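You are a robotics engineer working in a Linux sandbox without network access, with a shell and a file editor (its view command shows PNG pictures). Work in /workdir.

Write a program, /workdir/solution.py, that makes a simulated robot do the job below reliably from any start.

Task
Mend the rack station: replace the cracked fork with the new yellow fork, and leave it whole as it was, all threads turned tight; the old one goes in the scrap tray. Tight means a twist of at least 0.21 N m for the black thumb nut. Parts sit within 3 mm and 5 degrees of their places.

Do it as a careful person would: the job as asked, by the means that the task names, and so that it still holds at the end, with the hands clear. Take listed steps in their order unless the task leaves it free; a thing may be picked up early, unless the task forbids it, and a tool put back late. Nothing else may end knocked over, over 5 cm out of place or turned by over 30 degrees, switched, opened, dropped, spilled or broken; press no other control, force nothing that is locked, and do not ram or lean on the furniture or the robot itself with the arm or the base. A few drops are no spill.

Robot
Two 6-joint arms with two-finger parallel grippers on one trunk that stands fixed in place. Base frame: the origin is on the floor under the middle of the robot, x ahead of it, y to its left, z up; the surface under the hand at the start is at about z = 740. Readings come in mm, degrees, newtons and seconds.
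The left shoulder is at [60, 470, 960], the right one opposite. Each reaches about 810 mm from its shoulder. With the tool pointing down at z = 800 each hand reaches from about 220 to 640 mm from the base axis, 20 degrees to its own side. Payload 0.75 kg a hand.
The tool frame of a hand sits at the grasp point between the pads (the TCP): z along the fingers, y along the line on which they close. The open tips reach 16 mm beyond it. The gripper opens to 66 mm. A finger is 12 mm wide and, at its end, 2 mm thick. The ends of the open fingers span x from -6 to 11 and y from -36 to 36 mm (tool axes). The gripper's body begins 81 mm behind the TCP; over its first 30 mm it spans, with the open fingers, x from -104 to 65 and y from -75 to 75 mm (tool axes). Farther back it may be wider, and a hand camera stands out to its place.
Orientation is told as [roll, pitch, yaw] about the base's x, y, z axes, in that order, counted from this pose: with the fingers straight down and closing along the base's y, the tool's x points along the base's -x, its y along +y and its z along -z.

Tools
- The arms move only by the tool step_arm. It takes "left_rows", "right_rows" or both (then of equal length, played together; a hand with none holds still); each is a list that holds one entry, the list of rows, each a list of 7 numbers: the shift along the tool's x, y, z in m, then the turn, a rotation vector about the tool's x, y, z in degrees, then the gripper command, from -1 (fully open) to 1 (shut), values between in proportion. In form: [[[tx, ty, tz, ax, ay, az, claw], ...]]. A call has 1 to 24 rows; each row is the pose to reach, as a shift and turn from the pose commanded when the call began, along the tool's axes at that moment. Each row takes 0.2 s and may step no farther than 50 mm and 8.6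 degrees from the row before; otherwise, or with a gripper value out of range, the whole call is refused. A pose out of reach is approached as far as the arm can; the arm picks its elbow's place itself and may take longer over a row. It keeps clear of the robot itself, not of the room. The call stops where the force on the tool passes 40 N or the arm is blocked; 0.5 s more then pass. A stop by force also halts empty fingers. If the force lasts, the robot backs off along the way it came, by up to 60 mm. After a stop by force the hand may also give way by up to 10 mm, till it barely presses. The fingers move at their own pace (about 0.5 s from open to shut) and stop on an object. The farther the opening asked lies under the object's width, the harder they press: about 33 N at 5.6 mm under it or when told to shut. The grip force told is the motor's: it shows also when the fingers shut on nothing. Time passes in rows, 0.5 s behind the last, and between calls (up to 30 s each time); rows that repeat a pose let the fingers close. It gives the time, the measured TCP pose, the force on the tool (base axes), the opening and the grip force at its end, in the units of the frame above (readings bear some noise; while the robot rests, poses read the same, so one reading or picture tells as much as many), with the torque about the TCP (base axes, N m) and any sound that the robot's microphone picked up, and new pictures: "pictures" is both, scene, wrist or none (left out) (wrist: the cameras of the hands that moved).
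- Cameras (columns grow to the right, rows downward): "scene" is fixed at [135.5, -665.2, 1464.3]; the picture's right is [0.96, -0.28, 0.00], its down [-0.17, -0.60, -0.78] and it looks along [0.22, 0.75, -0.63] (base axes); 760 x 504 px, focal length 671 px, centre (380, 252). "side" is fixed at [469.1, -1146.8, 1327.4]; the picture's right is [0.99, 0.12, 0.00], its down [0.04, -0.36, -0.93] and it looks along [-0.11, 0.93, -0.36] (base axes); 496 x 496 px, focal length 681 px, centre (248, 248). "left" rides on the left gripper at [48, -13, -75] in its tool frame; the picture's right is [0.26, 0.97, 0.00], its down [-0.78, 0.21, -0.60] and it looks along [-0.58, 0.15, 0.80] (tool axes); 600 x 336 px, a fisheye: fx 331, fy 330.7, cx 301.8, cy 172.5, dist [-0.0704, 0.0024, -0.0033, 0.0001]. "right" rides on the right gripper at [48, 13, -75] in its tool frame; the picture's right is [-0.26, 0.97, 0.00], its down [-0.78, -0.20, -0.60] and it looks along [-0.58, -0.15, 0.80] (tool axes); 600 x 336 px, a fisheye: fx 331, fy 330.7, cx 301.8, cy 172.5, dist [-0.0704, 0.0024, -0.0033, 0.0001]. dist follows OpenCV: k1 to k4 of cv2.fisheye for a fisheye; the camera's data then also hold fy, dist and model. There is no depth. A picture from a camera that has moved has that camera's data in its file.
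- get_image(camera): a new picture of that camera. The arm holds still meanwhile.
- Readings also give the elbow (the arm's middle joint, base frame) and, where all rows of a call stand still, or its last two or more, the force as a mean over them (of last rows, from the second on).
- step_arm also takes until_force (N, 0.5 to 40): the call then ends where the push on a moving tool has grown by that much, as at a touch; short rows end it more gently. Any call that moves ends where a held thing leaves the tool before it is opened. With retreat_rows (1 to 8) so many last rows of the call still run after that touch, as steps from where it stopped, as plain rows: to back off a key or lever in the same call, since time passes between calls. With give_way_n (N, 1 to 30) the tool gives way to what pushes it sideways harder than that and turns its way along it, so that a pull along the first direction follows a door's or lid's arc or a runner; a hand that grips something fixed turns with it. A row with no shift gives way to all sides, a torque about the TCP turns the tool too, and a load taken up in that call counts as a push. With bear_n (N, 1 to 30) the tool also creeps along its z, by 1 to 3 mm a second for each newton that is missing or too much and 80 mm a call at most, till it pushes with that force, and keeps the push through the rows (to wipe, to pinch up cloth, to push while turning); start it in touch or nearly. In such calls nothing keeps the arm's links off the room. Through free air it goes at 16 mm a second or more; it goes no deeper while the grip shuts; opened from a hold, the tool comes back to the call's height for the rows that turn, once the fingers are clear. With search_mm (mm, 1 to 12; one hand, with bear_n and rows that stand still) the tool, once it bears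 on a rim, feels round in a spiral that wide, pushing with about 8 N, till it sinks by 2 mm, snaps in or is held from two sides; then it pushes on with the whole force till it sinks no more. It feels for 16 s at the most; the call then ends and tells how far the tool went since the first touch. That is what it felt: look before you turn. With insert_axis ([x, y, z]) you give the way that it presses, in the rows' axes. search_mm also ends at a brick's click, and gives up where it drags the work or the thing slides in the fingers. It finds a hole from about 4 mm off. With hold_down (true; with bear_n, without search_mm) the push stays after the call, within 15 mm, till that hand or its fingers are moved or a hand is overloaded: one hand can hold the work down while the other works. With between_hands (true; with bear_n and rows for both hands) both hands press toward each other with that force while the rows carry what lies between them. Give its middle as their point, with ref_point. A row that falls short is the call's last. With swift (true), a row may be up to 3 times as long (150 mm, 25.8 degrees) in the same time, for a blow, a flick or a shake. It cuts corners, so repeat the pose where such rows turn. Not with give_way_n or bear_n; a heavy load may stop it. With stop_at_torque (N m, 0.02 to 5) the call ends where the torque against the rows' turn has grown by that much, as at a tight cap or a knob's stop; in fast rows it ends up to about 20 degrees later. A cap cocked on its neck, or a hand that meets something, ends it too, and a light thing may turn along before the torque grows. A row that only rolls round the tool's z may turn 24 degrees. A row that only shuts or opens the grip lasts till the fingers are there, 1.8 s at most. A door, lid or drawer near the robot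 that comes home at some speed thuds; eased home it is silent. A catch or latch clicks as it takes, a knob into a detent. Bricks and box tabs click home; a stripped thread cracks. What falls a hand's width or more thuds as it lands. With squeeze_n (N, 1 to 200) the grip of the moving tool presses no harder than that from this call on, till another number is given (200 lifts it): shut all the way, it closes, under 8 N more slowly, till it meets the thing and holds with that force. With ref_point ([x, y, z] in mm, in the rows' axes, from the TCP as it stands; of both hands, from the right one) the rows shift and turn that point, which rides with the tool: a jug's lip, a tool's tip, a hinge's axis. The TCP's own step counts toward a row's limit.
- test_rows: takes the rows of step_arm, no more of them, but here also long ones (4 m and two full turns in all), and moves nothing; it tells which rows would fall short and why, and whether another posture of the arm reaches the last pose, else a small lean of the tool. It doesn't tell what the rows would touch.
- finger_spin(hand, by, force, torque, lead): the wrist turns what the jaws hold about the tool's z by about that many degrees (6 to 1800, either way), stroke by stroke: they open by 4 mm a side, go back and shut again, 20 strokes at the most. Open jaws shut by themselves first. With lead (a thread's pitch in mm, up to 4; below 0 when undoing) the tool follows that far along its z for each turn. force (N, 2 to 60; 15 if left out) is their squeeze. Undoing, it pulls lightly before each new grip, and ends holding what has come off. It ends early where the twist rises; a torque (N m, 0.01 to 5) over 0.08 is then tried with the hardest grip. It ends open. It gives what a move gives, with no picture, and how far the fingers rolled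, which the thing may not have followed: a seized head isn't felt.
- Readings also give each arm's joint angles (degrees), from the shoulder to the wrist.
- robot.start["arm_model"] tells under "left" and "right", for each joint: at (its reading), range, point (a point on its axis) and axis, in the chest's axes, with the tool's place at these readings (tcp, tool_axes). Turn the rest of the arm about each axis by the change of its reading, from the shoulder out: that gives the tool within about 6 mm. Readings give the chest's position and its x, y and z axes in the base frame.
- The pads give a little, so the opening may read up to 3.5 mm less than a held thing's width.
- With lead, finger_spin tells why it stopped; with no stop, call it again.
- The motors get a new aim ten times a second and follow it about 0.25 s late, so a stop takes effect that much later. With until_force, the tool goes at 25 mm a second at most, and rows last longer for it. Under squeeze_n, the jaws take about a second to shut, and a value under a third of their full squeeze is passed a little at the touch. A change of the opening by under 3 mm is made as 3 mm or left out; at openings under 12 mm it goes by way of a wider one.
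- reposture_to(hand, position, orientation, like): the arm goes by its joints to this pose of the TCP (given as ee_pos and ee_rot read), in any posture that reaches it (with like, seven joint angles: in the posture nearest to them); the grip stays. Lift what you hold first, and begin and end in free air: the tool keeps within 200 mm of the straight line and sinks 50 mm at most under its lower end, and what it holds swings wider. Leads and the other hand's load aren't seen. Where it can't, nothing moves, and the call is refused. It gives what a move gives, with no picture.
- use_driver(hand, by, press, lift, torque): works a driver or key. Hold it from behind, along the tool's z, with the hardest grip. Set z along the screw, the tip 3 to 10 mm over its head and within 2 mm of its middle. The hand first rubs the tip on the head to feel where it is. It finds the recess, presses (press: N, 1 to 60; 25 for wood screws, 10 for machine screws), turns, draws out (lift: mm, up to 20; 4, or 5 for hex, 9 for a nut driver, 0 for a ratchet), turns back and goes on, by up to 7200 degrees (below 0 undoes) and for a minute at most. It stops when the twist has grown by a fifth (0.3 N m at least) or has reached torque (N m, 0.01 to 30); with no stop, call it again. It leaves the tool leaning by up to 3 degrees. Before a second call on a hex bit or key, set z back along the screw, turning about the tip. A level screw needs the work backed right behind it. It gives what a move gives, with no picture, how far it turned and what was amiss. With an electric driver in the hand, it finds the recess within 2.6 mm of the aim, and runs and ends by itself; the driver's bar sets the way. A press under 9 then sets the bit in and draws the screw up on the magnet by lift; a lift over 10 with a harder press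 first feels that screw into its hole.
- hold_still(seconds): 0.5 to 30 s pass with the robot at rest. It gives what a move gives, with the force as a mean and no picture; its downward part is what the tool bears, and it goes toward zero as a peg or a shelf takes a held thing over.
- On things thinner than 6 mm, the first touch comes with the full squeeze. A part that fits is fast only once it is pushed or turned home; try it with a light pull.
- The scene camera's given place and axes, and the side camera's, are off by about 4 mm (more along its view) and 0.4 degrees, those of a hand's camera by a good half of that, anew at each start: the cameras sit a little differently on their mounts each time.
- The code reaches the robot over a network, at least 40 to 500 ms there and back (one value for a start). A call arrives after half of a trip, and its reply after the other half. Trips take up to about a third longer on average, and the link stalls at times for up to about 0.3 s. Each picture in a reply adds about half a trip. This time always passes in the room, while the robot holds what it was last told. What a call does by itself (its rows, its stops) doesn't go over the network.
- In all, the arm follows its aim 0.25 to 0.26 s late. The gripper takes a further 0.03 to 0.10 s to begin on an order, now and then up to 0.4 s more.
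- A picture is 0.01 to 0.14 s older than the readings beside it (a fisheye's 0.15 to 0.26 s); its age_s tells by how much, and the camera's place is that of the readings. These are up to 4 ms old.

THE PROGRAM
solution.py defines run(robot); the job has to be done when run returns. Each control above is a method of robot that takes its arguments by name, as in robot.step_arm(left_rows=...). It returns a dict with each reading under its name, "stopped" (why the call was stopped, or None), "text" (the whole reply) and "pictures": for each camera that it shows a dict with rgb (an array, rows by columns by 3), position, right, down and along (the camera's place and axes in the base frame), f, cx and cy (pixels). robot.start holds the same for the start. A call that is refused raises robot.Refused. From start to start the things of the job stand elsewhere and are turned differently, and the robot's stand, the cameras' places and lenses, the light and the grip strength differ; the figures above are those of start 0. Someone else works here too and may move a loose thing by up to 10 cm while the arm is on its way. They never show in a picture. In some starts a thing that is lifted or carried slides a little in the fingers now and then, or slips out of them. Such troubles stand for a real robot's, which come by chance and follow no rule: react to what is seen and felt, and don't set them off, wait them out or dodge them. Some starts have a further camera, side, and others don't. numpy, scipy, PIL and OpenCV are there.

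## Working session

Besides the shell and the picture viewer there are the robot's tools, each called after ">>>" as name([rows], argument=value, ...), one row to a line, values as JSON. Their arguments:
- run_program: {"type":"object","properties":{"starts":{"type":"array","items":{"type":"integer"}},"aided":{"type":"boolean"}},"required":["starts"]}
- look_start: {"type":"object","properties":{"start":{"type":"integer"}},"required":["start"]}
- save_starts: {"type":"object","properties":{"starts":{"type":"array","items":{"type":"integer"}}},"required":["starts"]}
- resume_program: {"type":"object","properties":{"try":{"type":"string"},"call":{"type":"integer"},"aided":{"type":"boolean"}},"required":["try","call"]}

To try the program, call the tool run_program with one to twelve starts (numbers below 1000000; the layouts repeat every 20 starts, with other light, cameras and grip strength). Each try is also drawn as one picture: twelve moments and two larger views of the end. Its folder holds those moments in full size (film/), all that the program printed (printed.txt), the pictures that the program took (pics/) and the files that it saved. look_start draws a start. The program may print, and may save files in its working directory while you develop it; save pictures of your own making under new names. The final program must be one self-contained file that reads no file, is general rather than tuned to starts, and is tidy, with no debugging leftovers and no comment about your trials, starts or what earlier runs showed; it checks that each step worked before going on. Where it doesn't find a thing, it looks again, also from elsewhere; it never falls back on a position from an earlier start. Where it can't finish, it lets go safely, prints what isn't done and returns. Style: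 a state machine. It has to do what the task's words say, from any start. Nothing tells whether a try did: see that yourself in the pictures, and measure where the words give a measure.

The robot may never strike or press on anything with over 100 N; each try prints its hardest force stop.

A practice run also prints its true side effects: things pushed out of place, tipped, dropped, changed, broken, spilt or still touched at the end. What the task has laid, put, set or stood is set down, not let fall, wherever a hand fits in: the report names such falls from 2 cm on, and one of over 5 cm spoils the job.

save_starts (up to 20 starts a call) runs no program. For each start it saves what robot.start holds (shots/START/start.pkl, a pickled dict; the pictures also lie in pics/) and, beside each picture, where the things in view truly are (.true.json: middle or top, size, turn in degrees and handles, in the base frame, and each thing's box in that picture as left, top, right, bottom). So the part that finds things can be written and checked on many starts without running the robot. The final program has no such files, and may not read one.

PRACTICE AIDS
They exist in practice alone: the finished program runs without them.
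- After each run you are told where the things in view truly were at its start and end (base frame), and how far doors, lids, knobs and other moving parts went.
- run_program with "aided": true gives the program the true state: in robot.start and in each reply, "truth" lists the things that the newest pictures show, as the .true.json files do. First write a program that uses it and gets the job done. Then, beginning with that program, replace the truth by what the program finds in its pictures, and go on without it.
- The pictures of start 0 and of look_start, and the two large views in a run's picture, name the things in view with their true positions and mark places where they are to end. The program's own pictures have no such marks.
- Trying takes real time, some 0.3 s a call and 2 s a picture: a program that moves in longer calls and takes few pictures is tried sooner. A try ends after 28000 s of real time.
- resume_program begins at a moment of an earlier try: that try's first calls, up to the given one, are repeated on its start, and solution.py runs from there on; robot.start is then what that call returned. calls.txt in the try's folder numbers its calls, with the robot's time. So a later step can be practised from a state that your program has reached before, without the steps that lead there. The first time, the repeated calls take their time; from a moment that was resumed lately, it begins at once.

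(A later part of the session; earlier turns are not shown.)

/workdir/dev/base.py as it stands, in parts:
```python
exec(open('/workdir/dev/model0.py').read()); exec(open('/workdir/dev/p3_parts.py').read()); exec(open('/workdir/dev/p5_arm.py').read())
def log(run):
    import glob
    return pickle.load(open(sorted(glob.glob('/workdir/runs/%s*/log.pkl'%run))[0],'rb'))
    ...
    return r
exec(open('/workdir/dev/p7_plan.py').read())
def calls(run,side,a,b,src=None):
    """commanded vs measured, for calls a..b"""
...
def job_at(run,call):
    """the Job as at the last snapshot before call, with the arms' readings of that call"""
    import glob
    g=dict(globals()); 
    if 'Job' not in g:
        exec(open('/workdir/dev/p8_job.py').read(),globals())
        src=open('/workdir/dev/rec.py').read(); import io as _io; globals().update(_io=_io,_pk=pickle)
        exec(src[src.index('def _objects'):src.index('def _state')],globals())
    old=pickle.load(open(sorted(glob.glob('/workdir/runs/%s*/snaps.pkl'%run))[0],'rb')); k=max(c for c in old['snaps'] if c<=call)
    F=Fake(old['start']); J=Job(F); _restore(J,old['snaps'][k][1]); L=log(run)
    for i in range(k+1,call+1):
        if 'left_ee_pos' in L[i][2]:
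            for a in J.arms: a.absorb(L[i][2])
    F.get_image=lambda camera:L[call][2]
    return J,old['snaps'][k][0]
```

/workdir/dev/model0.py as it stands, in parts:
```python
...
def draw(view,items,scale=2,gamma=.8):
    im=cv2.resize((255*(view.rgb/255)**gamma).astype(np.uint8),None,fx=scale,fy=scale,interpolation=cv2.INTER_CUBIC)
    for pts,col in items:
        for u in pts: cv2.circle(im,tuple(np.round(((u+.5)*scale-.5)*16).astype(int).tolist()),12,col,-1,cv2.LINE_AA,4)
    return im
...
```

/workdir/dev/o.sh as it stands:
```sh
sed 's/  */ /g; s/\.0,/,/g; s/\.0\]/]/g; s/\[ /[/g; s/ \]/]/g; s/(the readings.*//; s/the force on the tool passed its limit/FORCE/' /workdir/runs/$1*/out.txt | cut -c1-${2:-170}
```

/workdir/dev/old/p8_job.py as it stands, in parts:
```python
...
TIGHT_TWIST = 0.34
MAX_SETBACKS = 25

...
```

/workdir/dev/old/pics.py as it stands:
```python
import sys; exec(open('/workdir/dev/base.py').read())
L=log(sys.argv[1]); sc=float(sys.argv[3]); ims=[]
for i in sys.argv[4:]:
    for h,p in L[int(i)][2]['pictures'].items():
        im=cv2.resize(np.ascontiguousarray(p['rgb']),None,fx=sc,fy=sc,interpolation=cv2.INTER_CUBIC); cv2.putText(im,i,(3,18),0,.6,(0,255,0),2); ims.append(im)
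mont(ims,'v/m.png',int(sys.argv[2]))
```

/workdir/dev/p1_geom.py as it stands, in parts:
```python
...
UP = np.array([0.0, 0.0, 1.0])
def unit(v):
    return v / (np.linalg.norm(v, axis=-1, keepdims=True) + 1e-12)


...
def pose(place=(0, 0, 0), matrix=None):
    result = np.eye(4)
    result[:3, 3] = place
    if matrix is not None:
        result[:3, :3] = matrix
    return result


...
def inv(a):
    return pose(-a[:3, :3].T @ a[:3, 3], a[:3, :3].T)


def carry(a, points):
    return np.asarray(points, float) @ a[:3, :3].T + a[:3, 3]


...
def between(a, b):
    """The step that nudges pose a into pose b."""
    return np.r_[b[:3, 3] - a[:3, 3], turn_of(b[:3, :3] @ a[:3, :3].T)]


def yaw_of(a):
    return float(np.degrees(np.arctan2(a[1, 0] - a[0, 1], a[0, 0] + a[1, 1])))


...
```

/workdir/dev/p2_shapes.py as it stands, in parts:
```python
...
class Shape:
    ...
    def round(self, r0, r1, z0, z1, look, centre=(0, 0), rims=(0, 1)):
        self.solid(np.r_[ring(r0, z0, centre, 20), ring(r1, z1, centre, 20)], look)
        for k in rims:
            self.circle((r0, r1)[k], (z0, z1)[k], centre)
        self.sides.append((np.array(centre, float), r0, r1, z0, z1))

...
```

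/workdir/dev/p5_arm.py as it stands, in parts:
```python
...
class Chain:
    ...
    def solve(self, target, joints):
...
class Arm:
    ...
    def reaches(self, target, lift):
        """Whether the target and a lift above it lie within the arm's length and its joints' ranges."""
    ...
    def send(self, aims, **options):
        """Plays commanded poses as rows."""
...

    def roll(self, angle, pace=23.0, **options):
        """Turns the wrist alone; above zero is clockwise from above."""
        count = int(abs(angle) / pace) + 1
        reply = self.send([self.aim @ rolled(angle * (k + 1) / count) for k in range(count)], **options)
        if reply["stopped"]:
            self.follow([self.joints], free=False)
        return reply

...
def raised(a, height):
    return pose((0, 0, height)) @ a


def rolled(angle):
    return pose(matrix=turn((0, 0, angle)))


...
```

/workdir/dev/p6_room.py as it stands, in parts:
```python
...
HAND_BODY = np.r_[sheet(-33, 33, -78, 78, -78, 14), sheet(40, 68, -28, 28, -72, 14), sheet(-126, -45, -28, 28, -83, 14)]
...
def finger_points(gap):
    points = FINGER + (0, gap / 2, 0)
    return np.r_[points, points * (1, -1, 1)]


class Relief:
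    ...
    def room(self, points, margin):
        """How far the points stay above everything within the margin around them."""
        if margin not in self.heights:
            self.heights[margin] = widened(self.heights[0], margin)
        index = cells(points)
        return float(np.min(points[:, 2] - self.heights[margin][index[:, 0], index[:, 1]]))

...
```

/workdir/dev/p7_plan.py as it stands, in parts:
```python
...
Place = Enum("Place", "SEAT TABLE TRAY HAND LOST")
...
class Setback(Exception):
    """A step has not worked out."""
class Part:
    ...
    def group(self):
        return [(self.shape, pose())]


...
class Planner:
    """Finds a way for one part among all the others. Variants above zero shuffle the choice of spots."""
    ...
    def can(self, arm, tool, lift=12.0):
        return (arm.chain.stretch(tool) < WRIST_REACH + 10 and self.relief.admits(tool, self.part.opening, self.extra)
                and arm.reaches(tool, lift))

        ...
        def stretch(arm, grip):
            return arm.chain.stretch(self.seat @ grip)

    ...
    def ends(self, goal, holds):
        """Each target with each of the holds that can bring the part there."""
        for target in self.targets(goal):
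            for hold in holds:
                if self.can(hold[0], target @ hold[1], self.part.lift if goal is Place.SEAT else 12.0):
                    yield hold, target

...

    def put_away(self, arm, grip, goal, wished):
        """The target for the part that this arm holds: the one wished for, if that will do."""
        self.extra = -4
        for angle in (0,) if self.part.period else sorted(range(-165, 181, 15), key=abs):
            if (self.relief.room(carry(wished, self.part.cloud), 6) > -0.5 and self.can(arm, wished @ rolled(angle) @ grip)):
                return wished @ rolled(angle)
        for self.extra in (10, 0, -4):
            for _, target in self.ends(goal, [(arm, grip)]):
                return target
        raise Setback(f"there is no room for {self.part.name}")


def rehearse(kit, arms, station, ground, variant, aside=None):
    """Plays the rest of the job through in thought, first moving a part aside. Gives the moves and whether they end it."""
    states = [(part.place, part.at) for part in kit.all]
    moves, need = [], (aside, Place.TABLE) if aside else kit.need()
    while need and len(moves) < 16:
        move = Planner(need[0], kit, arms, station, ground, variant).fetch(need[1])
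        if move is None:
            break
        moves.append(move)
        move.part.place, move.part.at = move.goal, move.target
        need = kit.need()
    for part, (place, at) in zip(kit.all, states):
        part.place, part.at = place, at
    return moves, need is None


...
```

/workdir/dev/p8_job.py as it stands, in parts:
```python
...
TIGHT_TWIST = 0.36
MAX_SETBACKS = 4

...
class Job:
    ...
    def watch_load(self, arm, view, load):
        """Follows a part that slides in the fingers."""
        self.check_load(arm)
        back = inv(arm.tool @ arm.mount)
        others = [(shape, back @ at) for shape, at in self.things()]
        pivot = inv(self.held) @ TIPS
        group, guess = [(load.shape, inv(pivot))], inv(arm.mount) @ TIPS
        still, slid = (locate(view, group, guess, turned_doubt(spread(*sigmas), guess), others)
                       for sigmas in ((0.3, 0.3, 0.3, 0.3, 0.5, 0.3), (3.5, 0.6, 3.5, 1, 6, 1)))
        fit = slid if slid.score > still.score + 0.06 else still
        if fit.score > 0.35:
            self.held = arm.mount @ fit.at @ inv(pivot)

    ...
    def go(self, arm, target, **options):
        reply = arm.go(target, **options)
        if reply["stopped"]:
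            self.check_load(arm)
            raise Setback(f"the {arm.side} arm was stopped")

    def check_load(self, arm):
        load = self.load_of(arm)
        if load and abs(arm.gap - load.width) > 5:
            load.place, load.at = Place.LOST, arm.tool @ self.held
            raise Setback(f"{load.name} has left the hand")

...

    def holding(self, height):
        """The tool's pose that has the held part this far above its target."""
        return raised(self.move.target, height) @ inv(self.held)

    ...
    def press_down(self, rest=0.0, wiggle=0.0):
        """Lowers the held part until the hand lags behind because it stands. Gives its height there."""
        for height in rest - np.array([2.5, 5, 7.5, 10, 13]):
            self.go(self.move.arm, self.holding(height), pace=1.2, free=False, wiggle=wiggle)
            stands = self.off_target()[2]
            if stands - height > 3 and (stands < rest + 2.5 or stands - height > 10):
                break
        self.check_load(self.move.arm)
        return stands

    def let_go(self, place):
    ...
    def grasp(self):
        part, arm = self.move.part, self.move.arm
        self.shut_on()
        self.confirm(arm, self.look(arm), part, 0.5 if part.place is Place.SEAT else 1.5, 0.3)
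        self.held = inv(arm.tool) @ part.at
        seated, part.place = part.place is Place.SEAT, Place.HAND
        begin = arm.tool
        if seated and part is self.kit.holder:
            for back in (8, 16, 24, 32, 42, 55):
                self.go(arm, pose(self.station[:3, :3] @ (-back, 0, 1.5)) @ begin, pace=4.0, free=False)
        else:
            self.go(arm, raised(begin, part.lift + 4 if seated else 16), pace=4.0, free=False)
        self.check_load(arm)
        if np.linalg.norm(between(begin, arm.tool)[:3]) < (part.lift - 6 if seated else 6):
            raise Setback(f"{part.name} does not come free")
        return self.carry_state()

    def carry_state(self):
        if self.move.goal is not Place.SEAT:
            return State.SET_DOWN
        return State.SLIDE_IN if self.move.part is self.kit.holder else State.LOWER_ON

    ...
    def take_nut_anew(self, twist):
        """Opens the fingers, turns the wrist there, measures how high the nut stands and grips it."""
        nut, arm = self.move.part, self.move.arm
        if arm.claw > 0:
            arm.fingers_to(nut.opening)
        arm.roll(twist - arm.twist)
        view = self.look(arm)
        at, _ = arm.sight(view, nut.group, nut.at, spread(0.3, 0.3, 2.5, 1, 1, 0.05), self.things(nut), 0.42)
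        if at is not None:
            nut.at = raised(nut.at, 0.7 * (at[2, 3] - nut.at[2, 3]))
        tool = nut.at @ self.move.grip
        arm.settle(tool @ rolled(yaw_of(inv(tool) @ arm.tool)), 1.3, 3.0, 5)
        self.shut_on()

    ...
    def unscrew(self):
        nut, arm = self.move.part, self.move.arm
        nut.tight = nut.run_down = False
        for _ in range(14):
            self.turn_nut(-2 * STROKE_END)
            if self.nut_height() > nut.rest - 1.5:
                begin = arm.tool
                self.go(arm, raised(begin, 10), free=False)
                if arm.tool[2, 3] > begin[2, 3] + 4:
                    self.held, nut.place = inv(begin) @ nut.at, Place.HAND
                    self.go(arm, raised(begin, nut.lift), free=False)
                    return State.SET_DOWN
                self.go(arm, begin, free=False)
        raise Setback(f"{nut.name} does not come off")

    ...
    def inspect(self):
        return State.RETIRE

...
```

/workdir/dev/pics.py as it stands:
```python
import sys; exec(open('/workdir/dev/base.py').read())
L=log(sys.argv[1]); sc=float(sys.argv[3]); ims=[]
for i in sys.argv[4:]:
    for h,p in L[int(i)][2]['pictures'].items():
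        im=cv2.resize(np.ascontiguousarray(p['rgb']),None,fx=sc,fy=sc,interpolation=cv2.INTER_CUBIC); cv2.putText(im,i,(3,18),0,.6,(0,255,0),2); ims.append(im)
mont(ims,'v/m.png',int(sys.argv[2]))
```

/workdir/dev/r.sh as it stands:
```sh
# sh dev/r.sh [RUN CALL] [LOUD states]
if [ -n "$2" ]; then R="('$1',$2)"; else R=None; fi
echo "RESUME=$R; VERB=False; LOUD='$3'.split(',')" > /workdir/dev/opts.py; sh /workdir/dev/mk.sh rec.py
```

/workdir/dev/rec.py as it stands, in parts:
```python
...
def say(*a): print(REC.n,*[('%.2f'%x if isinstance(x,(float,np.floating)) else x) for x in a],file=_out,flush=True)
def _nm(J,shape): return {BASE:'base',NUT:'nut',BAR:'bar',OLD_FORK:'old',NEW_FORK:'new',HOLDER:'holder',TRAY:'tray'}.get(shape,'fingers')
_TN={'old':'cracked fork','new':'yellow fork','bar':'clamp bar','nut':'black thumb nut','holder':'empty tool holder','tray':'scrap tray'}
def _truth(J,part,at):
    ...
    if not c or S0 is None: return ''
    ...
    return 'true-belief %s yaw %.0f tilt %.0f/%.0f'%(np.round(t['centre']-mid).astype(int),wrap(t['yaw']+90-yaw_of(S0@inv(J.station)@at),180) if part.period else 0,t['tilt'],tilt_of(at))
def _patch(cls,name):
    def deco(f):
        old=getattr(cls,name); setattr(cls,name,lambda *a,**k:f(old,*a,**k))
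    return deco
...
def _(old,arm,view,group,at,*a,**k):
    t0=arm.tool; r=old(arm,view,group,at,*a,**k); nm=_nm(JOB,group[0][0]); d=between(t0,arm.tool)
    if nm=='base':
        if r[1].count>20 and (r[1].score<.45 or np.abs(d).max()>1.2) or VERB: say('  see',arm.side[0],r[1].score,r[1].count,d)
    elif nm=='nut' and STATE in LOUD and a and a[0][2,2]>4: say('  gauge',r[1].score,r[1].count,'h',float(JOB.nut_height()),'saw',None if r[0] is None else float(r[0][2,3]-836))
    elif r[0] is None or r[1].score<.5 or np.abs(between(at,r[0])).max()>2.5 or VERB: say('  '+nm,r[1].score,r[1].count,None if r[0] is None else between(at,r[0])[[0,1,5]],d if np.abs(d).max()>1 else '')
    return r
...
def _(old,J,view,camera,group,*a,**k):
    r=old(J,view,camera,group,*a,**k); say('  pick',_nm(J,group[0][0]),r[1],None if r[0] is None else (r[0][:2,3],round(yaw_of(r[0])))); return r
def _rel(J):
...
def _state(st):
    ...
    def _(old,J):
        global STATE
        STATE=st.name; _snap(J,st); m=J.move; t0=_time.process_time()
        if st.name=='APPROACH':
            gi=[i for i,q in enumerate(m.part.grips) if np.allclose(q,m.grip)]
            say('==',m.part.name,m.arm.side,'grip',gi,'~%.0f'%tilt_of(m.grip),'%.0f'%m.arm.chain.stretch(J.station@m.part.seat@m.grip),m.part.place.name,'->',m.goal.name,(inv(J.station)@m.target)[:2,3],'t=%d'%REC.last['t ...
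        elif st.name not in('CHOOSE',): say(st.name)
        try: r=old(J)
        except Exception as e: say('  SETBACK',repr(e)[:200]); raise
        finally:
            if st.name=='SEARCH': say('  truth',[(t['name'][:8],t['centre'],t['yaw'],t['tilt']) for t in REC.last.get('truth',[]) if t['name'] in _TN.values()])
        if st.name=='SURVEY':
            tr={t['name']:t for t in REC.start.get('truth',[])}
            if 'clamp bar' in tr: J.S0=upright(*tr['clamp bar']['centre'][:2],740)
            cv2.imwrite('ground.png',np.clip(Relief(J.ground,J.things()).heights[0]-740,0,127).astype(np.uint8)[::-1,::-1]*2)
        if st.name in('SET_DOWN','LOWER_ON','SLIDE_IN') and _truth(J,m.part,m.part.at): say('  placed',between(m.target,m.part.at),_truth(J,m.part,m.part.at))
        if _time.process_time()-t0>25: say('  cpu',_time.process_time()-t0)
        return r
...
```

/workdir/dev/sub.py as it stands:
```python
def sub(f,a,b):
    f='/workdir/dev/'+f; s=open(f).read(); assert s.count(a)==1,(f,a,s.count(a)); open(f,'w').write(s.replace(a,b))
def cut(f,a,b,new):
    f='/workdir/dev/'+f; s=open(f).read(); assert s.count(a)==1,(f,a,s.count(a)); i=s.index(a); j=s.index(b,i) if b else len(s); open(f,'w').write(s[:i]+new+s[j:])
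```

```bash
cd /workdir && for s in 0 2 3 5; do echo "--- $s"; sh dev/o.sh 032_start$s 150; done
```

```text
--- 0
0 SURVEY
4 pick base 0.37 (array([451.1, -15.4]), 0)
5 pick base 0.57 (array([467.2, -15.5]), 2)
8 see l 0.56 1095 [0.5 -5.1 -0.8 0.5 -0.4 -0.2]
11 see r 0.70 1138 [16.2 -14.1 1.8 1.5 3.8 4.3]
11 pick tray 0.55 (array([435.4, -215.3]), 0)
11 pick tray 0.63 (array([460.3, -221.4]), -179)
11 pick new 0.24 (array([371.4, -240.6]), -178)
11 pick new 0.15 (array([452.4, -189.2]), 122)
11 pick new 0.82 (array([320.1, 107.3]), 138)
11 == the tool holder right grip [2] ~20 507 SEAT -> TABLE [-190.5 -278.1] t=21
15 see r 0.69 485 [-3.5 1. -1.5 -0.5 0.4 0.4]
21 GRASP
23 holder 0.44 205 [0. 0.1 -0.] 
29 SET_DOWN
30 see r 0.78 378 [-0.1 -1.3 -0.4 -0.2 0.1 -0.3]
32 held 0.50 263 [-3.9 -0.3 1.2 0.3 -3.4 -0.] true-belief [4 -2 0] yaw -0 tilt 1/4
39 holder 0.76 90 [-2. -4.8 -0.] 
39 placed [0.6 -1. -0. 0. -0. 0.3] true-belief [2 1 1] yaw 1 tilt 0/0
39 == the right nut right grip [] ~0 585 SEAT -> TABLE [-78.9 -102.1] t=87
42 see r 0.69 471 [0.7 1.9 0.5 0.3 -0.1 0.3]
46 UNSCREW
89 SET_DOWN
93 see r 0.89 327 [1.3 -0.8 -0.4 -0.1 0.2 0.]
101 placed [0.3 0.6 0. -0. 0. -0.1] true-belief [-1 1 -1] yaw 0 tilt 0/0
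101 == the left nut left grip [] ~2 600 SEAT -> TABLE [20. 134.4] t=216
107 see l 0.52 403 [12. 2.1 1.8 0.5 -0.3 0.4]
113 UNSCREW
154 SET_DOWN
158 held 0.72 58 [-0.8 0.2 0.6 0.1 -2.5 -0.] true-belief [1 -1 1] yaw 0 tilt 1/2
166 placed [1.1 -2.3 -0. 0. -0. 0.4] true-belief [0 0 0] yaw 0 tilt 0/0
166 == the clamp bar left grip [4] ~28 560 SEAT -> TABLE [-23.3 181.] t=360
171 see l 0.55 262 [1.3 -0.9 0.1 -0.2 -0.6 0.4]
177 GRASP
180 SET_DOWN
181 SETBACK Setback('there is no room for the clamp bar')
181 RECOVER
182 SET_DOWN
183 SETBACK Setback('there is no room for the clamp bar')
183 RECOVER
184 SET_DOWN
185 see l 0.32 44 [0. 0. 0. 0. 0. 0.]
185 SETBACK Setback('there is no room for the clamp bar')
185 RECOVER
186 SET_DOWN
187 SETBACK Setback('there is no room for the clamp bar')
187 RECOVER
188 SET_DOWN
189 SETBACK Setback('there is no room for the clamp bar')
189 RECOVER
189 RETIRE
190 END t=416 setbacks 5
--- 2
0 SURVEY
5 pick base 0.22 (array([428.8, 30.]), 25)
6 pick base 0.68 (array([449.9, 37.]), 3)
9 see l 0.67 1080 [-13.1 -10.4 1.1 2. -3.1 0.1]
12 see r 0.72 1145 [8.8 -9.5 4.5 2.2 -0.1 1.3]
12 pick tray 0.58 (array([434.3, -161.8]), 0)
12 pick tray 0.66 (array([444.1, -168.3]), 2)
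12 pick new 0.68 (array([294.8, -87.6]), -76)
12 == the tool holder left grip [0] ~0 552 SEAT -> TABLE [-182.4 264.2] t=21
16 see l 0.69 542 [12.2 4.8 -5.4 0.2 -0.5 0.7]
22 GRASP
30 SET_DOWN
31 held 0.41 193 [-8.8 1.1 -0.1 -0.9 -8.1 -0.1] true-belief [-1 -1 0] yaw 1 tilt 9/8
43 holder 0.49 219 [-0. 0.4 0.] 
43 placed [0.1 -0.6 0. -0. 0. 0.] true-belief [-4 -1 0] yaw 1 tilt 0/0
43 == the right nut right grip [] ~6 590 SEAT -> TABLE [-160. -202.5] t=83
48 see r 0.70 525 [-16.1 10.8 -4.9 0.5 0.1 0.3]
54 UNSCREW
96 SET_DOWN
97 held 0.66 60 [-0.4 0.5 0.2 0.1 3.1 0.] true-belief [0 0 1] yaw 0 tilt 7/3
108 placed [0.1 1.6 0. -0. 0. -0.1] true-belief [0 0 -1] yaw 0 tilt 0/0
108 == the left nut left grip [] ~0 555 SEAT -> TABLE [-54.1 122.8] t=216
116 UNSCREW
124 see l 0.24 577 [0. 0. 0. 0. 0. 0.]
130 see l 0.20 561 [0. 0. 0. 0. 0. 0.]
136 see l 0.59 618 [0.5 -0.2 0.2 0.1 0.2 1.2]
153 see l 0.19 535 [0. 0. 0. 0. 0. 0.]
157 SET_DOWN
169 placed [1.1 -1.2 0. 0. 0. 0.1] true-belief [-1 1 -1] yaw 0 tilt 0/0
169 == the clamp bar left grip [2] ~14 548 SEAT -> TABLE [-113.3 140.7] t=338
180 GRASP
183 SET_DOWN
188 see l 0.91 62 [-1.4 -0.2 -0.3 0.1 0.3 -0.5]
196 placed [0.5 -1.3 -0. 0. -0. -0.1] true-belief [0 0 0] yaw 0 tilt 0/0
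196 == the cracked fork right grip [4] ~32 570 SEAT -> TRAY [10.2 -204.8] t=386
205 GRASP
208 SET_DOWN
209 see r 0.41 96 [0.3 -0.4 0. -0. -0. -0.1]
209 SETBACK Setback('there is no room for the cracked fork')
209 RECOVER
210 SET_DOWN
211 SETBACK Setback('there is no room for the cracked fork')
211 RECOVER
212 SET_DOWN
213 SETBACK Setback('there is no room for the cracked fork')
213 RECOVER
214 SET_DOWN
215 SETBACK Setback('there is no room for the cracked fork')
215 RECOVER
216 SET_DOWN
217 SETBACK Setback('there is no room for the cracked fork')
217 RECOVER
217 RETIRE
218 END t=427 setbacks 5
--- 3
0 SURVEY
4 pick base 0.74 (array([462.7, -59.9]), 0)
7 see l 0.66 1114 [3.3 0. 2.4 -2. -0.3 2.9]
8 see r 0.71 1129 [12.7 -10.8 0.1 -3.3 0.8 2.]
8 pick tray 0.81 (array([448.2, -256.]), 179)
8 pick new 0.85 (array([396.5, 86.1]), -2)
8 == the tool holder right grip [0] ~0 545 SEAT -> TABLE [-195.4 -284.7] t=13
12 see r 0.73 864 [-2.7 4.9 2.2 0.1 -0.1 -0.1]
19 GRASP
27 SET_DOWN
40 placed [-0.7 -1.1 0. -0. 0. 0.1] true-belief [1 1 0] yaw 1 tilt 0/0
40 == the right nut right grip [] ~0 551 SEAT -> TABLE [-90.1 -89.9] t=81
43 see r 0.77 651 [0.4 1.3 -0.5 0.1 -0.3 0.]
47 UNSCREW
94 SET_DOWN
106 placed [0. 0.3 0. -0. 0. -0.] true-belief [0 1 -1] yaw 0 tilt 0/0
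106 == the left nut right grip [] ~3 607 SEAT -> TABLE [-150.2 -104.8] t=221
114 UNSCREW
126 settle 5 [0.1 0.6 3. 0.5 -0.2 -0.1]
156 SET_DOWN
157 held 0.79 58 [-0.1 -0.6 -3.8 0.1 -1.1 -0.] true-belief [-1 -1 0] yaw 0 tilt 4/1
168 placed [1.2 -0.2 0. 0. 0. -0.1] true-belief [0 -1 -1] yaw 0 tilt 0/0
168 == the clamp bar left grip [4] ~28 590 SEAT -> TABLE [30.2 165.] t=350
174 see l 0.68 280 [-2.9 -5.1 -2.4 -0.2 0.3 0.4]
182 settle 4 [0.6 -0.4 1.3 -0.2 -0.2 0.2]
182 GRASP
185 SET_DOWN
186 SETBACK Setback('there is no room for the clamp bar')
186 RECOVER
187 SET_DOWN
188 SETBACK Setback('there is no room for the clamp bar')
188 RECOVER
189 SET_DOWN
190 SETBACK Setback('there is no room for the clamp bar')
190 RECOVER
191 SET_DOWN
192 SETBACK Setback('there is no room for the clamp bar')
192 RECOVER
193 SET_DOWN
194 SETBACK Setback('there is no room for the clamp bar')
194 RECOVER
194 RETIRE
195 END t=413 setbacks 5
--- 5
0 SURVEY
4 pick base 0.81 (array([446.1, -57.6]), 0)
7 see l 0.62 1112 [-14.5 -0.1 2.5 -3. 0.3 3.1]
9 see r 0.70 1111 [-2.2 -2.7 1.5 -2.3 -2.3 0.4]
9 pick tray 0.79 (array([432.6, -259.4]), 0)
9 pick new 0.85 (array([368.5, 28.5]), -2)
9 == the tool holder left grip [3] ~20 555 SEAT -> TABLE [31.8 269.8] t=16
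13 see l 0.61 554 [0.3 -3.4 -8.4 -0.1 0.1 0.4]
17 see l 0.55 708 [1.3 0.7 -0.6 0. 0.2 0.3]
19 GRASP
21 holder 0.40 216 [0.1 -0.1 0.] 
27 SET_DOWN
34 held 0.39 270 [0.1 -0. 0. 0. 0.1 -0.] true-belief [-1 2 3] yaw -0 tilt 0/0
41 holder 0.76 75 [-1.5 2.9 -0.] 
41 placed [0.2 1.7 -0. -0. 0. 0.] true-belief [-1 -1 1] yaw -0 tilt 0/0
41 == the right nut right grip [] ~0 541 SEAT -> TABLE [-90.6 -89.4] t=82
46 see r 0.74 701 [-5.2 6.4 -4.2 -0. -0.6 -0.1]
50 UNSCREW
94 SET_DOWN
105 placed [1.5 1.8 0. -0. 0. 0.2] true-belief [0 1 -1] yaw 0 tilt 0/0
105 == the left nut right grip [] ~5 593 SEAT -> TABLE [-150.8 -119.] t=212
114 UNSCREW
121 settle 5 [0.6 0.6 2.3 0.2 -0.2 0.1]
159 SET_DOWN
160 held 0.80 56 [-0.2 -0.2 -0.5 0.1 1.8 0.] true-belief [0 -1 1] yaw 0 tilt 6/2
171 placed [0.5 -0.1 0. 0. 0. -0.1] true-belief [-1 0 -1] yaw 0 tilt 0/0
171 == the clamp bar left grip [4] ~28 577 SEAT -> TABLE [16. 149.9] t=355
179 GRASP
182 SETBACK Setback('the clamp bar does not come free')
182 RECOVER
183 ! stopped in row 11 (left hand): the held thing left the tool; the commanded pose is now the 
183 SETBACK Setback('the clamp bar has left the hand')
183 RECOVER
185 SEARCH
187 pick bar 0.57 (array([341.1, -112.6]), 43)
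188 see l 0.43 723 [-0.9 -0.1 -0.1 -0.1 0.1 -0.1]
188 pick bar 0.00 None
189 see r 0.44 775 [0.7 -0.1 1.4 0.4 -0.6 -0.1]
189 pick bar 0.00 None
192 see l 0.44 733 [-0.5 0.2 0.1 -0. -0.1 -0.]
192 pick bar 0.00 (array([292. , 58.4]), 10)
196 pick bar 0.35 (array([301. , -113.9]), 35)
200 pick bar 0.26 (array([401.2, -2.9]), 146)
203 pick bar 0.25 (array([297.2, -125.5]), -4)
204 truth [('yellow f', [348, 30, 747], -92, 0), ('clamp ba', [349, -112, 746], -48, 180), ('empty to', [486, 211, 802], -90, 0), ('black th', [304, -
204 == the cracked fork right grip [0] ~20 513 SEAT -> TRAY [11.2 -201.7] t=427
208 see r 0.44 371 [0.8 0.5 0.4 0.4 -0. -0.1]
210 see r 0.24 325 [0. 0. 0. 0. 0. 0.]
212 see r 0.24 333 [0. 0. 0. 0. 0. 0.]
212 GRASP
214 SETBACK Setback('the fingers missed the cracked fork')
214 RECOVER
216 == the cracked fork right grip [0] ~20 513 SEAT -> TRAY [11.2 -201.7] t=453
219 see r 0.44 368 [0.4 0.2 0.3 0.1 0. -0.1]
221 see r 0.26 328 [0. 0. 0. 0. 0. 0.]
223 see r 0.22 320 [0. 0. 0. 0. 0. 0.]
223 GRASP
225 SETBACK Setback('the fingers missed the cracked fork')
225 RECOVER
227 == the cracked fork right grip [0] ~20 513 SEAT -> TRAY [11.2 -201.7] t=474
230 see r 0.44 369 [0.5 0.3 0.4 0.1 0. -0.]
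232 see r 0.25 327 [0. 0. 0. 0. 0. 0.]
234 see r 0.23 320 [0. 0. 0. 0. 0. 0.]
235 GRASP
237 SETBACK Setback('the fingers missed the cracked fork')
237 RECOVER
237 RETIRE
240 END t=503 setbacks 5
```

```bash
cd /workdir && cat > /tmp/a.py <<'E'
exec(open('/workdir/dev/base.py').read())
np.set_printoptions(precision=1,suppress=True,linewidth=200)
for run,call in (('032_start0',181),('032_start2',209),('032_start3',186)):
    J,st=job_at(run,call); m=J.move; arm=m.arm; part=m.part
    print(run,st,between(m.grip,inv(J.held)))
    part.at=arm.tool@J.held
    P=Planner(part,J.kit,J.arms,J.station,J.ground); P.extra=-4
    for g in (m.grip,inv(J.held)):
        tool=m.target@g
        print(P.relief.room(carry(m.target,part.cloud),6),arm.chain.stretch(tool),P.relief.room(carry(tool,HAND_BODY),4),P.relief.room(carry(tool,finger_points(part.opening)),4),arm.reaches(tool,12))
L=log('032_start5')
for i in range(172,190):
    n,k,r=L[i]
    print(i,n,r.get('left_ee_pos'),r.get('left_finger_gap'),r.get('left_ft_force'),r.get('sound'),[(t['name'][:5],t['centre'],t['yaw'],t['tilt']) for t in r.get('truth',[]) if t['name'] in('clamp bar','cracked fork')] if n=='get_image' else '')
E
python3 /tmp/a.py; python3 dev/pics.py 032_start5 2 1 176 178 181 187
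```

```text
<function run at 0x7fd481b48040> RECOVER [-0.3  0.3 -1.5 -0.2  0.1  0.1]
0.0 450.62222222826773 35.88128812367779 1.482539656173799 True
0.0 450.40916057865024 35.213751980858774 -0.04718866910127417 True
032_start2 RECOVER [ 0.1  0.1 -1.6 -0.1  0.  -0.2]
0.0 414.7882316174395 24.02495295540473 1.1320378191651344 True
0.0 415.4599451512492 22.448973371518946 -0.4701469771327993 True
032_start3 RECOVER [-0.1  0.6 -1.4 -0.3  0.3 -0. ]
0.0 471.7142282019383 51.95257718617779 1.482539656173799 True
0.0 470.8018312499768 49.933852785927684 -0.007313930041163985 True
172 step_arm [244.3, 333.3, 1030.6] 66.0 [1.0, 0.1, -0.1] None 
173 step_arm [453.4, -52.0, 907.1] 66.0 [-1.4, 3.5, -0.7] None 
174 step_arm [453.2, -52.3, 907.0] 40.0 [-0.8, 1.7, -0.2] None 
175 get_image None None None None [('clamp', [455.0, -60.0, 830.0], -90.0, 0), ('crack', [425.0, -60.0, 817.0], -90.0, 0)]
176 step_arm [454.5, -50.3, 859.2] 40.0 [-1.0, -0.5, 0.9] None 
177 get_image None None None None [('clamp', [455.0, -60.0, 830.0], -90.0, 0), ('crack', [425.0, -60.0, 817.0], -90.0, 0)]
178 step_arm [453.1, -51.4, 840.7] 40.0 [-0.2, 1.2, 0.7] None 
179 get_image None None None None [('clamp', [455.0, -60.0, 830.0], -90.0, 0), ('crack', [425.0, -60.0, 817.0], -90.0, 0)]
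180 step_arm [453.6, -50.8, 840.6] 23.5 [-3.2, 2.4, 2.9] None 
181 get_image None None None None [('clamp', [455.0, -60.0, 830.0], -90.0, 0), ('crack', [425.0, -60.0, 817.0], -90.0, 0)]
182 step_arm [454.0, -49.5, 866.6] 23.5 [4.2, -4.7, -7.6] None 
183 step_arm [455.3, -48.9, 905.7] 0.0 [1.2, -0.3, -0.8] None 
184 step_arm [455.4, -48.9, 904.7] 40.0 [2.8, -2.4, 1.0] None 
185 step_arm [454.6, -46.7, 955.0] 40.0 [0.9, -1.9, -0.7] None 
186 step_arm [242.1, 336.5, 1033.1] 40.0 [2.1, -0.7, 0.5] None 
187 get_image None None None None [('clamp', [349.0, -112.0, 746.0], -48.0, 180), ('crack', [358.0, -54.0, 753.0], -46.0, 169)]
188 get_image None None None None [('clamp', [349.0, -112.0, 746.0], -48.0, 180), ('crack', [358.0, -54.0, 753.0], -46.0, 169)]
189 get_image None None None None [('clamp', [349.0, -112.0, 746.0], -48.0, 180), ('crack', [358.0, -54.0, 753.0], -46.0, 169)]
```

View /workdir/v/m.png

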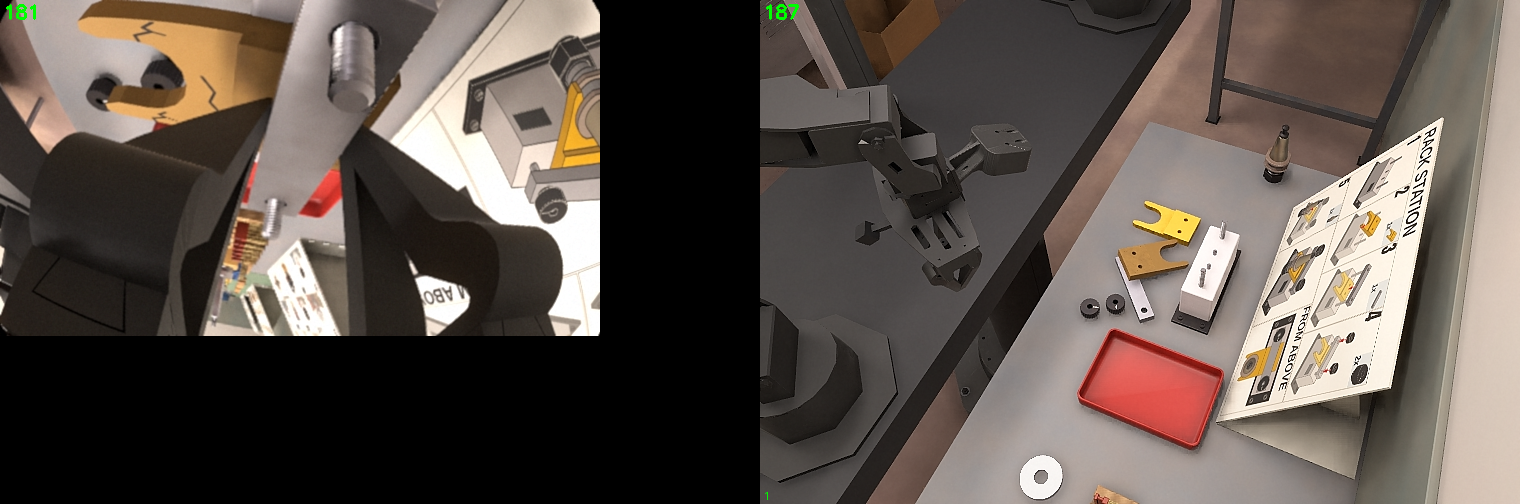

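```bash
cd /workdir && cat > /tmp/a.py <<'E'
exec(open('/workdir/dev/base.py').read())
np.set_printoptions(precision=1,suppress=True,linewidth=200)
L=log('032_start5')
print(L[183][2]['text'][:900])
for i,arm,aim,k,r in calls('032_start5','left',176,186):
    qa=arm.chain.solve(aim,arm.joints)
    print(i,len(k['left_rows'][0]),arm.read[:3,3],aim[:3,3],'q',arm.joints,'e',(qa-arm.joints),'%.0f'%arm.chain.stretch(aim),r['left_torque'],r['left_ee_rot'])
J,st=job_at('032_start5',182); print(between(J.move.grip,inv(J.held)), between(J.station@J.move.part.seat,J.move.arm.tool@J.held))
E
python3 /tmp/a.py; ls runs/032_start5/film
```

```text
time_s: 380.1
left_ee_pos: [455.3, -48.9, 905.7]
left_ee_rot: [1.5, -25.2, -93.5]
left_ft_force: [1.2, -0.3, -0.8]
left_torque: [-0.07, -0.01, -0.03]
left_finger_gap: 0.0
left_finger_force: 25.6
left_joint angles: [47.6, 58.9, 0.0, 26.8, 17.3, 75.7, -47.1]
left_elbow: [254.0, 256.9, 1064.1]
right_ee_pos: [231.1, -329.7, 1036.7]
right_ee_rot: [2.9, -2.4, 59.7]
right_ft_force: [0.2, -0.1, 0.2]
right_torque: [-0.01, 0.02, 0.0]
right_finger_gap: 44.2
right_finger_force: 0.0
right_joint angles: [36.1, -26.8, 0.0, 120.3, 3.6, 85.5, -23.9]
right_elbow: [-5.9, -518.1, 1254.8]
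left joints allow a turn about the tool's z of: [120.0, -220.0]
chest position: [-0.1, -0.2, 960.0]
chest axes: [[1.0, 0.0, 0.0], [0.0, 1.0, 0.0], [0.0, 0.0, 1.0]]
stopped in row 11 (left hand): the held thing left the tool; the commanded pose is now the measured one
176 8 [454.5 -50.3 859.2] [455.1 -47.2 851.9] q [ 47.8  59.8  33.7  17.7  68.7 -49.9] e [-0.3  0.   1.3  0.2 -0.8 -0.6] 593 [0.05, -0.03, 0.04] [1.6, -24.7, -94.2]
178 5 [453.1 -51.4 840.7] [454.4 -47.7 833.9] q [ 47.8  60.6  35.8  18.7  66.  -51.6] e [-0.3  0.1  0.9  0.  -0.5 -0.4] 591 [-0.01, -0.05, 0.05] [1.4, -25.1, -94.7]
180 2 [453.6 -50.8 840.6] [454.4 -47.7 833.9] q [ 47.7  61.   35.   18.8  66.7 -51.5] e [-0.2 -0.3  1.8 -0.1 -1.2 -0.5] 591 [-0.04, -0.06, 0.05] [1.0, -25.0, -94.5]
182 13 [454.  -49.5 866.6] [458.1 -49.9 894.9] q [ 47.7  61.   29.9  17.8  72.2 -48.9] e [-0.2 -2.7  0.4 -0.1 -0.1  0.3] 597 [0.01, -0.08, 0.11] [0.4, -24.3, -93.7]
183 13 [455.3 -48.9 905.7] [457.6 -47.9 922.4] q [ 47.6  58.8  27.   17.2  75.7 -47.1] e [-0.3 -2.2  1.5  0.2 -0.9 -0.3] 599 [-0.07, -0.01, -0.03] [1.5, -25.2, -93.5]
184 2 [455.4 -48.9 904.7] [455.3 -48.9 905.7] q [ 47.6  58.4  27.9  17.2  74.9 -47.2] e [-0.   0.4 -1.  -0.   0.7  0.1] 600 [0.03, 0.03, 0.03] [1.6, -25.3, -93.4]
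185 8 [454.6 -46.7 955. ] [457.3 -46.6 970.2] q [ 47.4  53.   29.7  17.6  75.1 -47.2] e [-0.2 -0.9 -0.8  0.   0.1  0.6] 599 [-0.03, -0.08, -0.01] [4.1, -28.0, -94.4]
186 18 [ 242.1  336.5 1033.1] [ 242.9  336.7 1033.3] q [ 37.8 -25.1 119.7  -1.8  85.4 -33.8] e [ 0.4  0.7 -0.6 -0.6  0.8  0.7] 356 [-0.03, -0.03, -0.06] [1.5, 1.0, -71.7]
[-0.2  0.3 -1.4  0.5  0.4  0.1] [-0.3  1.4 25.9  0.7  0.6  0.2]
00_0s.png
01_24s.png
02_50s.png
03_79s.png
04_106s.png
05_143s.png
06_172s.png
07_215s.png
08_272s.png
09_342s.png
10_409s.png
11_504s.png
```

```bash
cd /workdir && cat > dev/ov.py <<'E'
# overlay of the believed scene: ov.py RUN call...  (belief of last snapshot, arm as read + snapshot bias)
import sys; exec(open('/workdir/dev/base.py').read())
import inspect
print(inspect.signature(draw))
E
python3 dev/ov.py; cat dev/model0.py | head -40; python3 dev/pics.py 032_start2 2 1 118 124 130 136
```

```text
(view, items, scale=2, gamma=0.8)
import sys; sys.path.insert(0,'/workdir/dev')
exec(open('/workdir/dev/p1_geom.py').read()); exec(open('/workdir/dev/p2_shapes.py').read()); exec(open('/workdir/dev/p4_view.py').read())
import pickle
from scipy.optimize import least_squares
from mont import mont
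np.set_printoptions(precision=2,suppress=True,linewidth=200)
def load(run):
    L=pickle.load(open(run+'/log.pkl','rb'))
    return L,[(h,p,e) for e in L for h,p in (e[3].get('pictures') or {}).items()]
def draw(view,items,scale=2,gamma=.8):
    im=cv2.resize((255*(view.rgb/255)**gamma).astype(np.uint8),None,fx=scale,fy=scale,interpolation=cv2.INTER_CUBIC)
    for pts,col in items:
        for u in pts: cv2.circle(im,tuple(np.round(((u+.5)*scale-.5)*16).astype(int).tolist()),12,col,-1,cv2.LINE_AA,4)
    return im
def toolpose(r,h): return pose(r[h+'_ee_pos'],Rotation.from_euler('xyz',r[h+'_ee_rot'],degrees=True).as_matrix()@DOWN)
from scipy.spatial import cKDTree
def jac(view,at,points,normals):
    Q=carry(at,points); u=view.project(Q); arm=Q-at[:3,3]
    g=np.stack([np.sum((view.project(Q+.05*e)-u)*normals,1)/.05 for e in np.eye(3)],1)
    return np.c_[g,np.radians(1)*np.cross(arm,g)]
def allpts(group,at):
    P,T=[],[]
    for sh,pl in group:
        a,b=sh.edges_from(inv(at@pl)[:3,3]); P.append(carry(pl,a)); T.append(b@pl[:3,:3].T)
    return np.concatenate(P),np.concatenate(T)
def calibrate(par,free,items,poses,prior,build,sched,psig=3.,verbose=True):
    """items: (view, key, extra); poses[key] camera<-body ; prior[key]=(pose,cov); build(par,extra)->group"""
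    keys=list(poses); par=dict(par); par0=dict(par)
    for reach,blur in sched:
        n=len(free)+6*len(keys); H=np.zeros((n,n)); g=np.zeros(n); tot=[]
        cache={}
        def B(name,extra):
            k=(name,repr(extra))
            if k not in cache:
                q=dict(par)
                if name: q[name]+=.2
                cache[k]=build(q,extra)
            return cache[k]
        for view,key,extra in items:
            at=poses[key]; G=B(None,extra); E=Edges(view,G,at)
```

View /workdir/v/m.png

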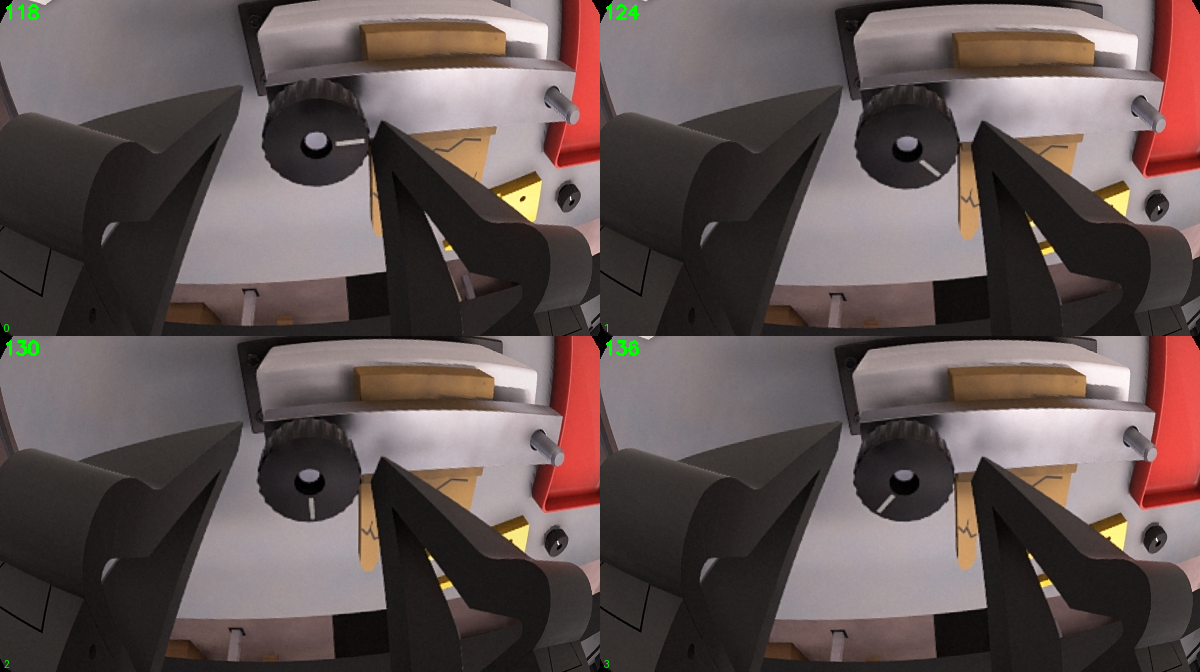

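```bash
cd /workdir && python3 - <<'E'
exec(open('dev/sub.py').read())
sub('p5_arm.py',"""        reply = self.send([self.aim @ rolled(angle * (k + 1) / count) for k in range(count)], **options)
""","""        aims = [self.aim @ rolled(angle * (k + 1) / count) for k in range(count)]
        reply = self.send(aims + aims[-1:] * rest, **options)
""")
sub('p5_arm.py',"def roll(self, angle, pace=23.0, **options):","def roll(self, angle, pace=23.0, rest=0, **options):")
sub('p5_arm.py','"""Turns the wrist alone; above zero is clockwise from above."""','"""Turns the wrist alone, clockwise from above for angles above zero, and rests for so many rows."""')
sub('p8_job.py',"arm.roll(twist - arm.twist)","arm.roll(twist - arm.twist, rest=3)")
cut('p7_plan.py',"    def put_away(","def rehearse",'''    def put_away(self, arm, grip, goal, wished):
        """The target for the part that this arm holds: the one wished for, if that will do."""
        grip, self.extra = raised(grip, 4), -4
        if self.relief.room(carry(wished, self.part.cloud), 6) > -0.5:
            for angle in (0,) if self.part.period else sorted(range(-165, 181, 15), key=abs):
                if self.can(arm, wished @ rolled(angle) @ grip):
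                    return wished @ rolled(angle)
        for self.extra in (10, 0, -4):
            for _, target in self.ends(goal, [(arm, grip)]):
                return target
        raise Setback(f"there is no room for {self.part.name}")


''')
cut('p8_job.py',"        begin = arm.tool\n        if seated and part is self.kit.holder:","    def carry_state",'''        if seated and part is self.kit.holder:
            self.draw(self.station[:3, :3] @ (-55, 0, 1.5), 7)
        else:
            self.draw((part.lift + 4 if seated else 16) * UP)
        return self.carry_state()

''')
sub('p8_job.py',"    def holding(self, height):",'''    def draw(self, shift, steps=1):
        """Draws the held part straight out by this shift, and on while the soft arm lags far behind."""
        arm = self.move.arm
        begin, length = arm.tool, np.linalg.norm(shift)
        for share in chain(np.arange(1, steps + 1) / steps, 1 + np.array([4, 8, 12]) / length):
            self.go(arm, pose(share * shift) @ begin, pace=4.0, free=False)
            if between(begin, arm.tool)[:3] @ unit(shift) > length - 7:
                return
        raise Setback(f"{self.move.part.name} does not come free")

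    def holding(self, height):''')
sub('p8_job.py',"""        if reply["stopped"]:
            self.check_load(arm)
            raise""","""        self.check_load(arm)
        if reply["stopped"]:
            raise""")
sub('p8_job.py',"""                break
        self.check_load(self.move.arm)
        return stands""","""                break
        return stands""")
sub('p8_job.py',"""        self.check_load(arm)
        back = inv""","""        back = inv""")
sub('p8_job.py',"""                    self.go(arm, raised(begin, nut.lift), free=False)
""","""                    self.draw(nut.lift * UP)
""")
sub('p8_job.py',"MAX_SETBACKS = 4","MAX_SETBACKS = 2")
sub('rec.py',"[(t['name'][:8],t['centre'],t['yaw'],t['tilt']) for t in REC.last.get('truth',[]) if t['name'] in _TN.values()])","_odd(J))")
sub('rec.py',"def _patch(cls,name):",'''def _odd(J):
    r=[]
    for t in REC.last.get('truth',[]):
        c=[p for p in J.kit.all if _TN[_nm(J,p.shape)]==t['name'] and p.at is not None and p.place is not Place.LOST]
        if t['name'] in _TN.values() and not any(np.linalg.norm(carry(J.S0@inv(J.station)@p.at,p.shape.middle)-t['centre'])<5 and t['tilt']<5 for p in c):
            r.append('%s %s yaw %d tilt %d'%(t['name'],carry(inv(J.S0),t['centre']).astype(int),t['yaw'],t['tilt']))
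    return r
def _patch(cls,name):''')
sub('rec.py',"if st.name=='SEARCH': say","if st.name=='SEARCH' and hasattr(J,'S0'): say")
sub('rec.py',"(r[1].score<.45 or np.abs(d).max()>1.2)","(r[1].score<.4 or np.abs(d).max()>2 and STATE not in('SURVEY','APPROACH'))")
sub('rec.py',"say('  pick',_nm(J,group[0][0]),r[1],None if r[0] is None else (r[0][:2,3],round(yaw_of(r[0])))); return r","(VERB or STATE!='SURVEY') and say('  pick',_nm(J,group[0][0]),r[1],None if r[0] is None else (r[0][:2,3],round(yaw_of(r[0])))); return r")
sub('rec.py',"elif st.name not in('CHOOSE',): say(st.name)","elif st.name not in('CHOOSE','GRASP','SET_DOWN','UNSCREW','SURVEY'): say(st.name)")
sub('rec.py',"if st.name in('SET_DOWN','LOWER_ON','SLIDE_IN') and _truth(J,m.part,m.part.at): say(","if st.name in('LOWER_ON','SLIDE_IN') and _truth(J,m.part,m.part.at): say(")
E
sh dev/r.sh "" ""
```

```text
(no output)
```

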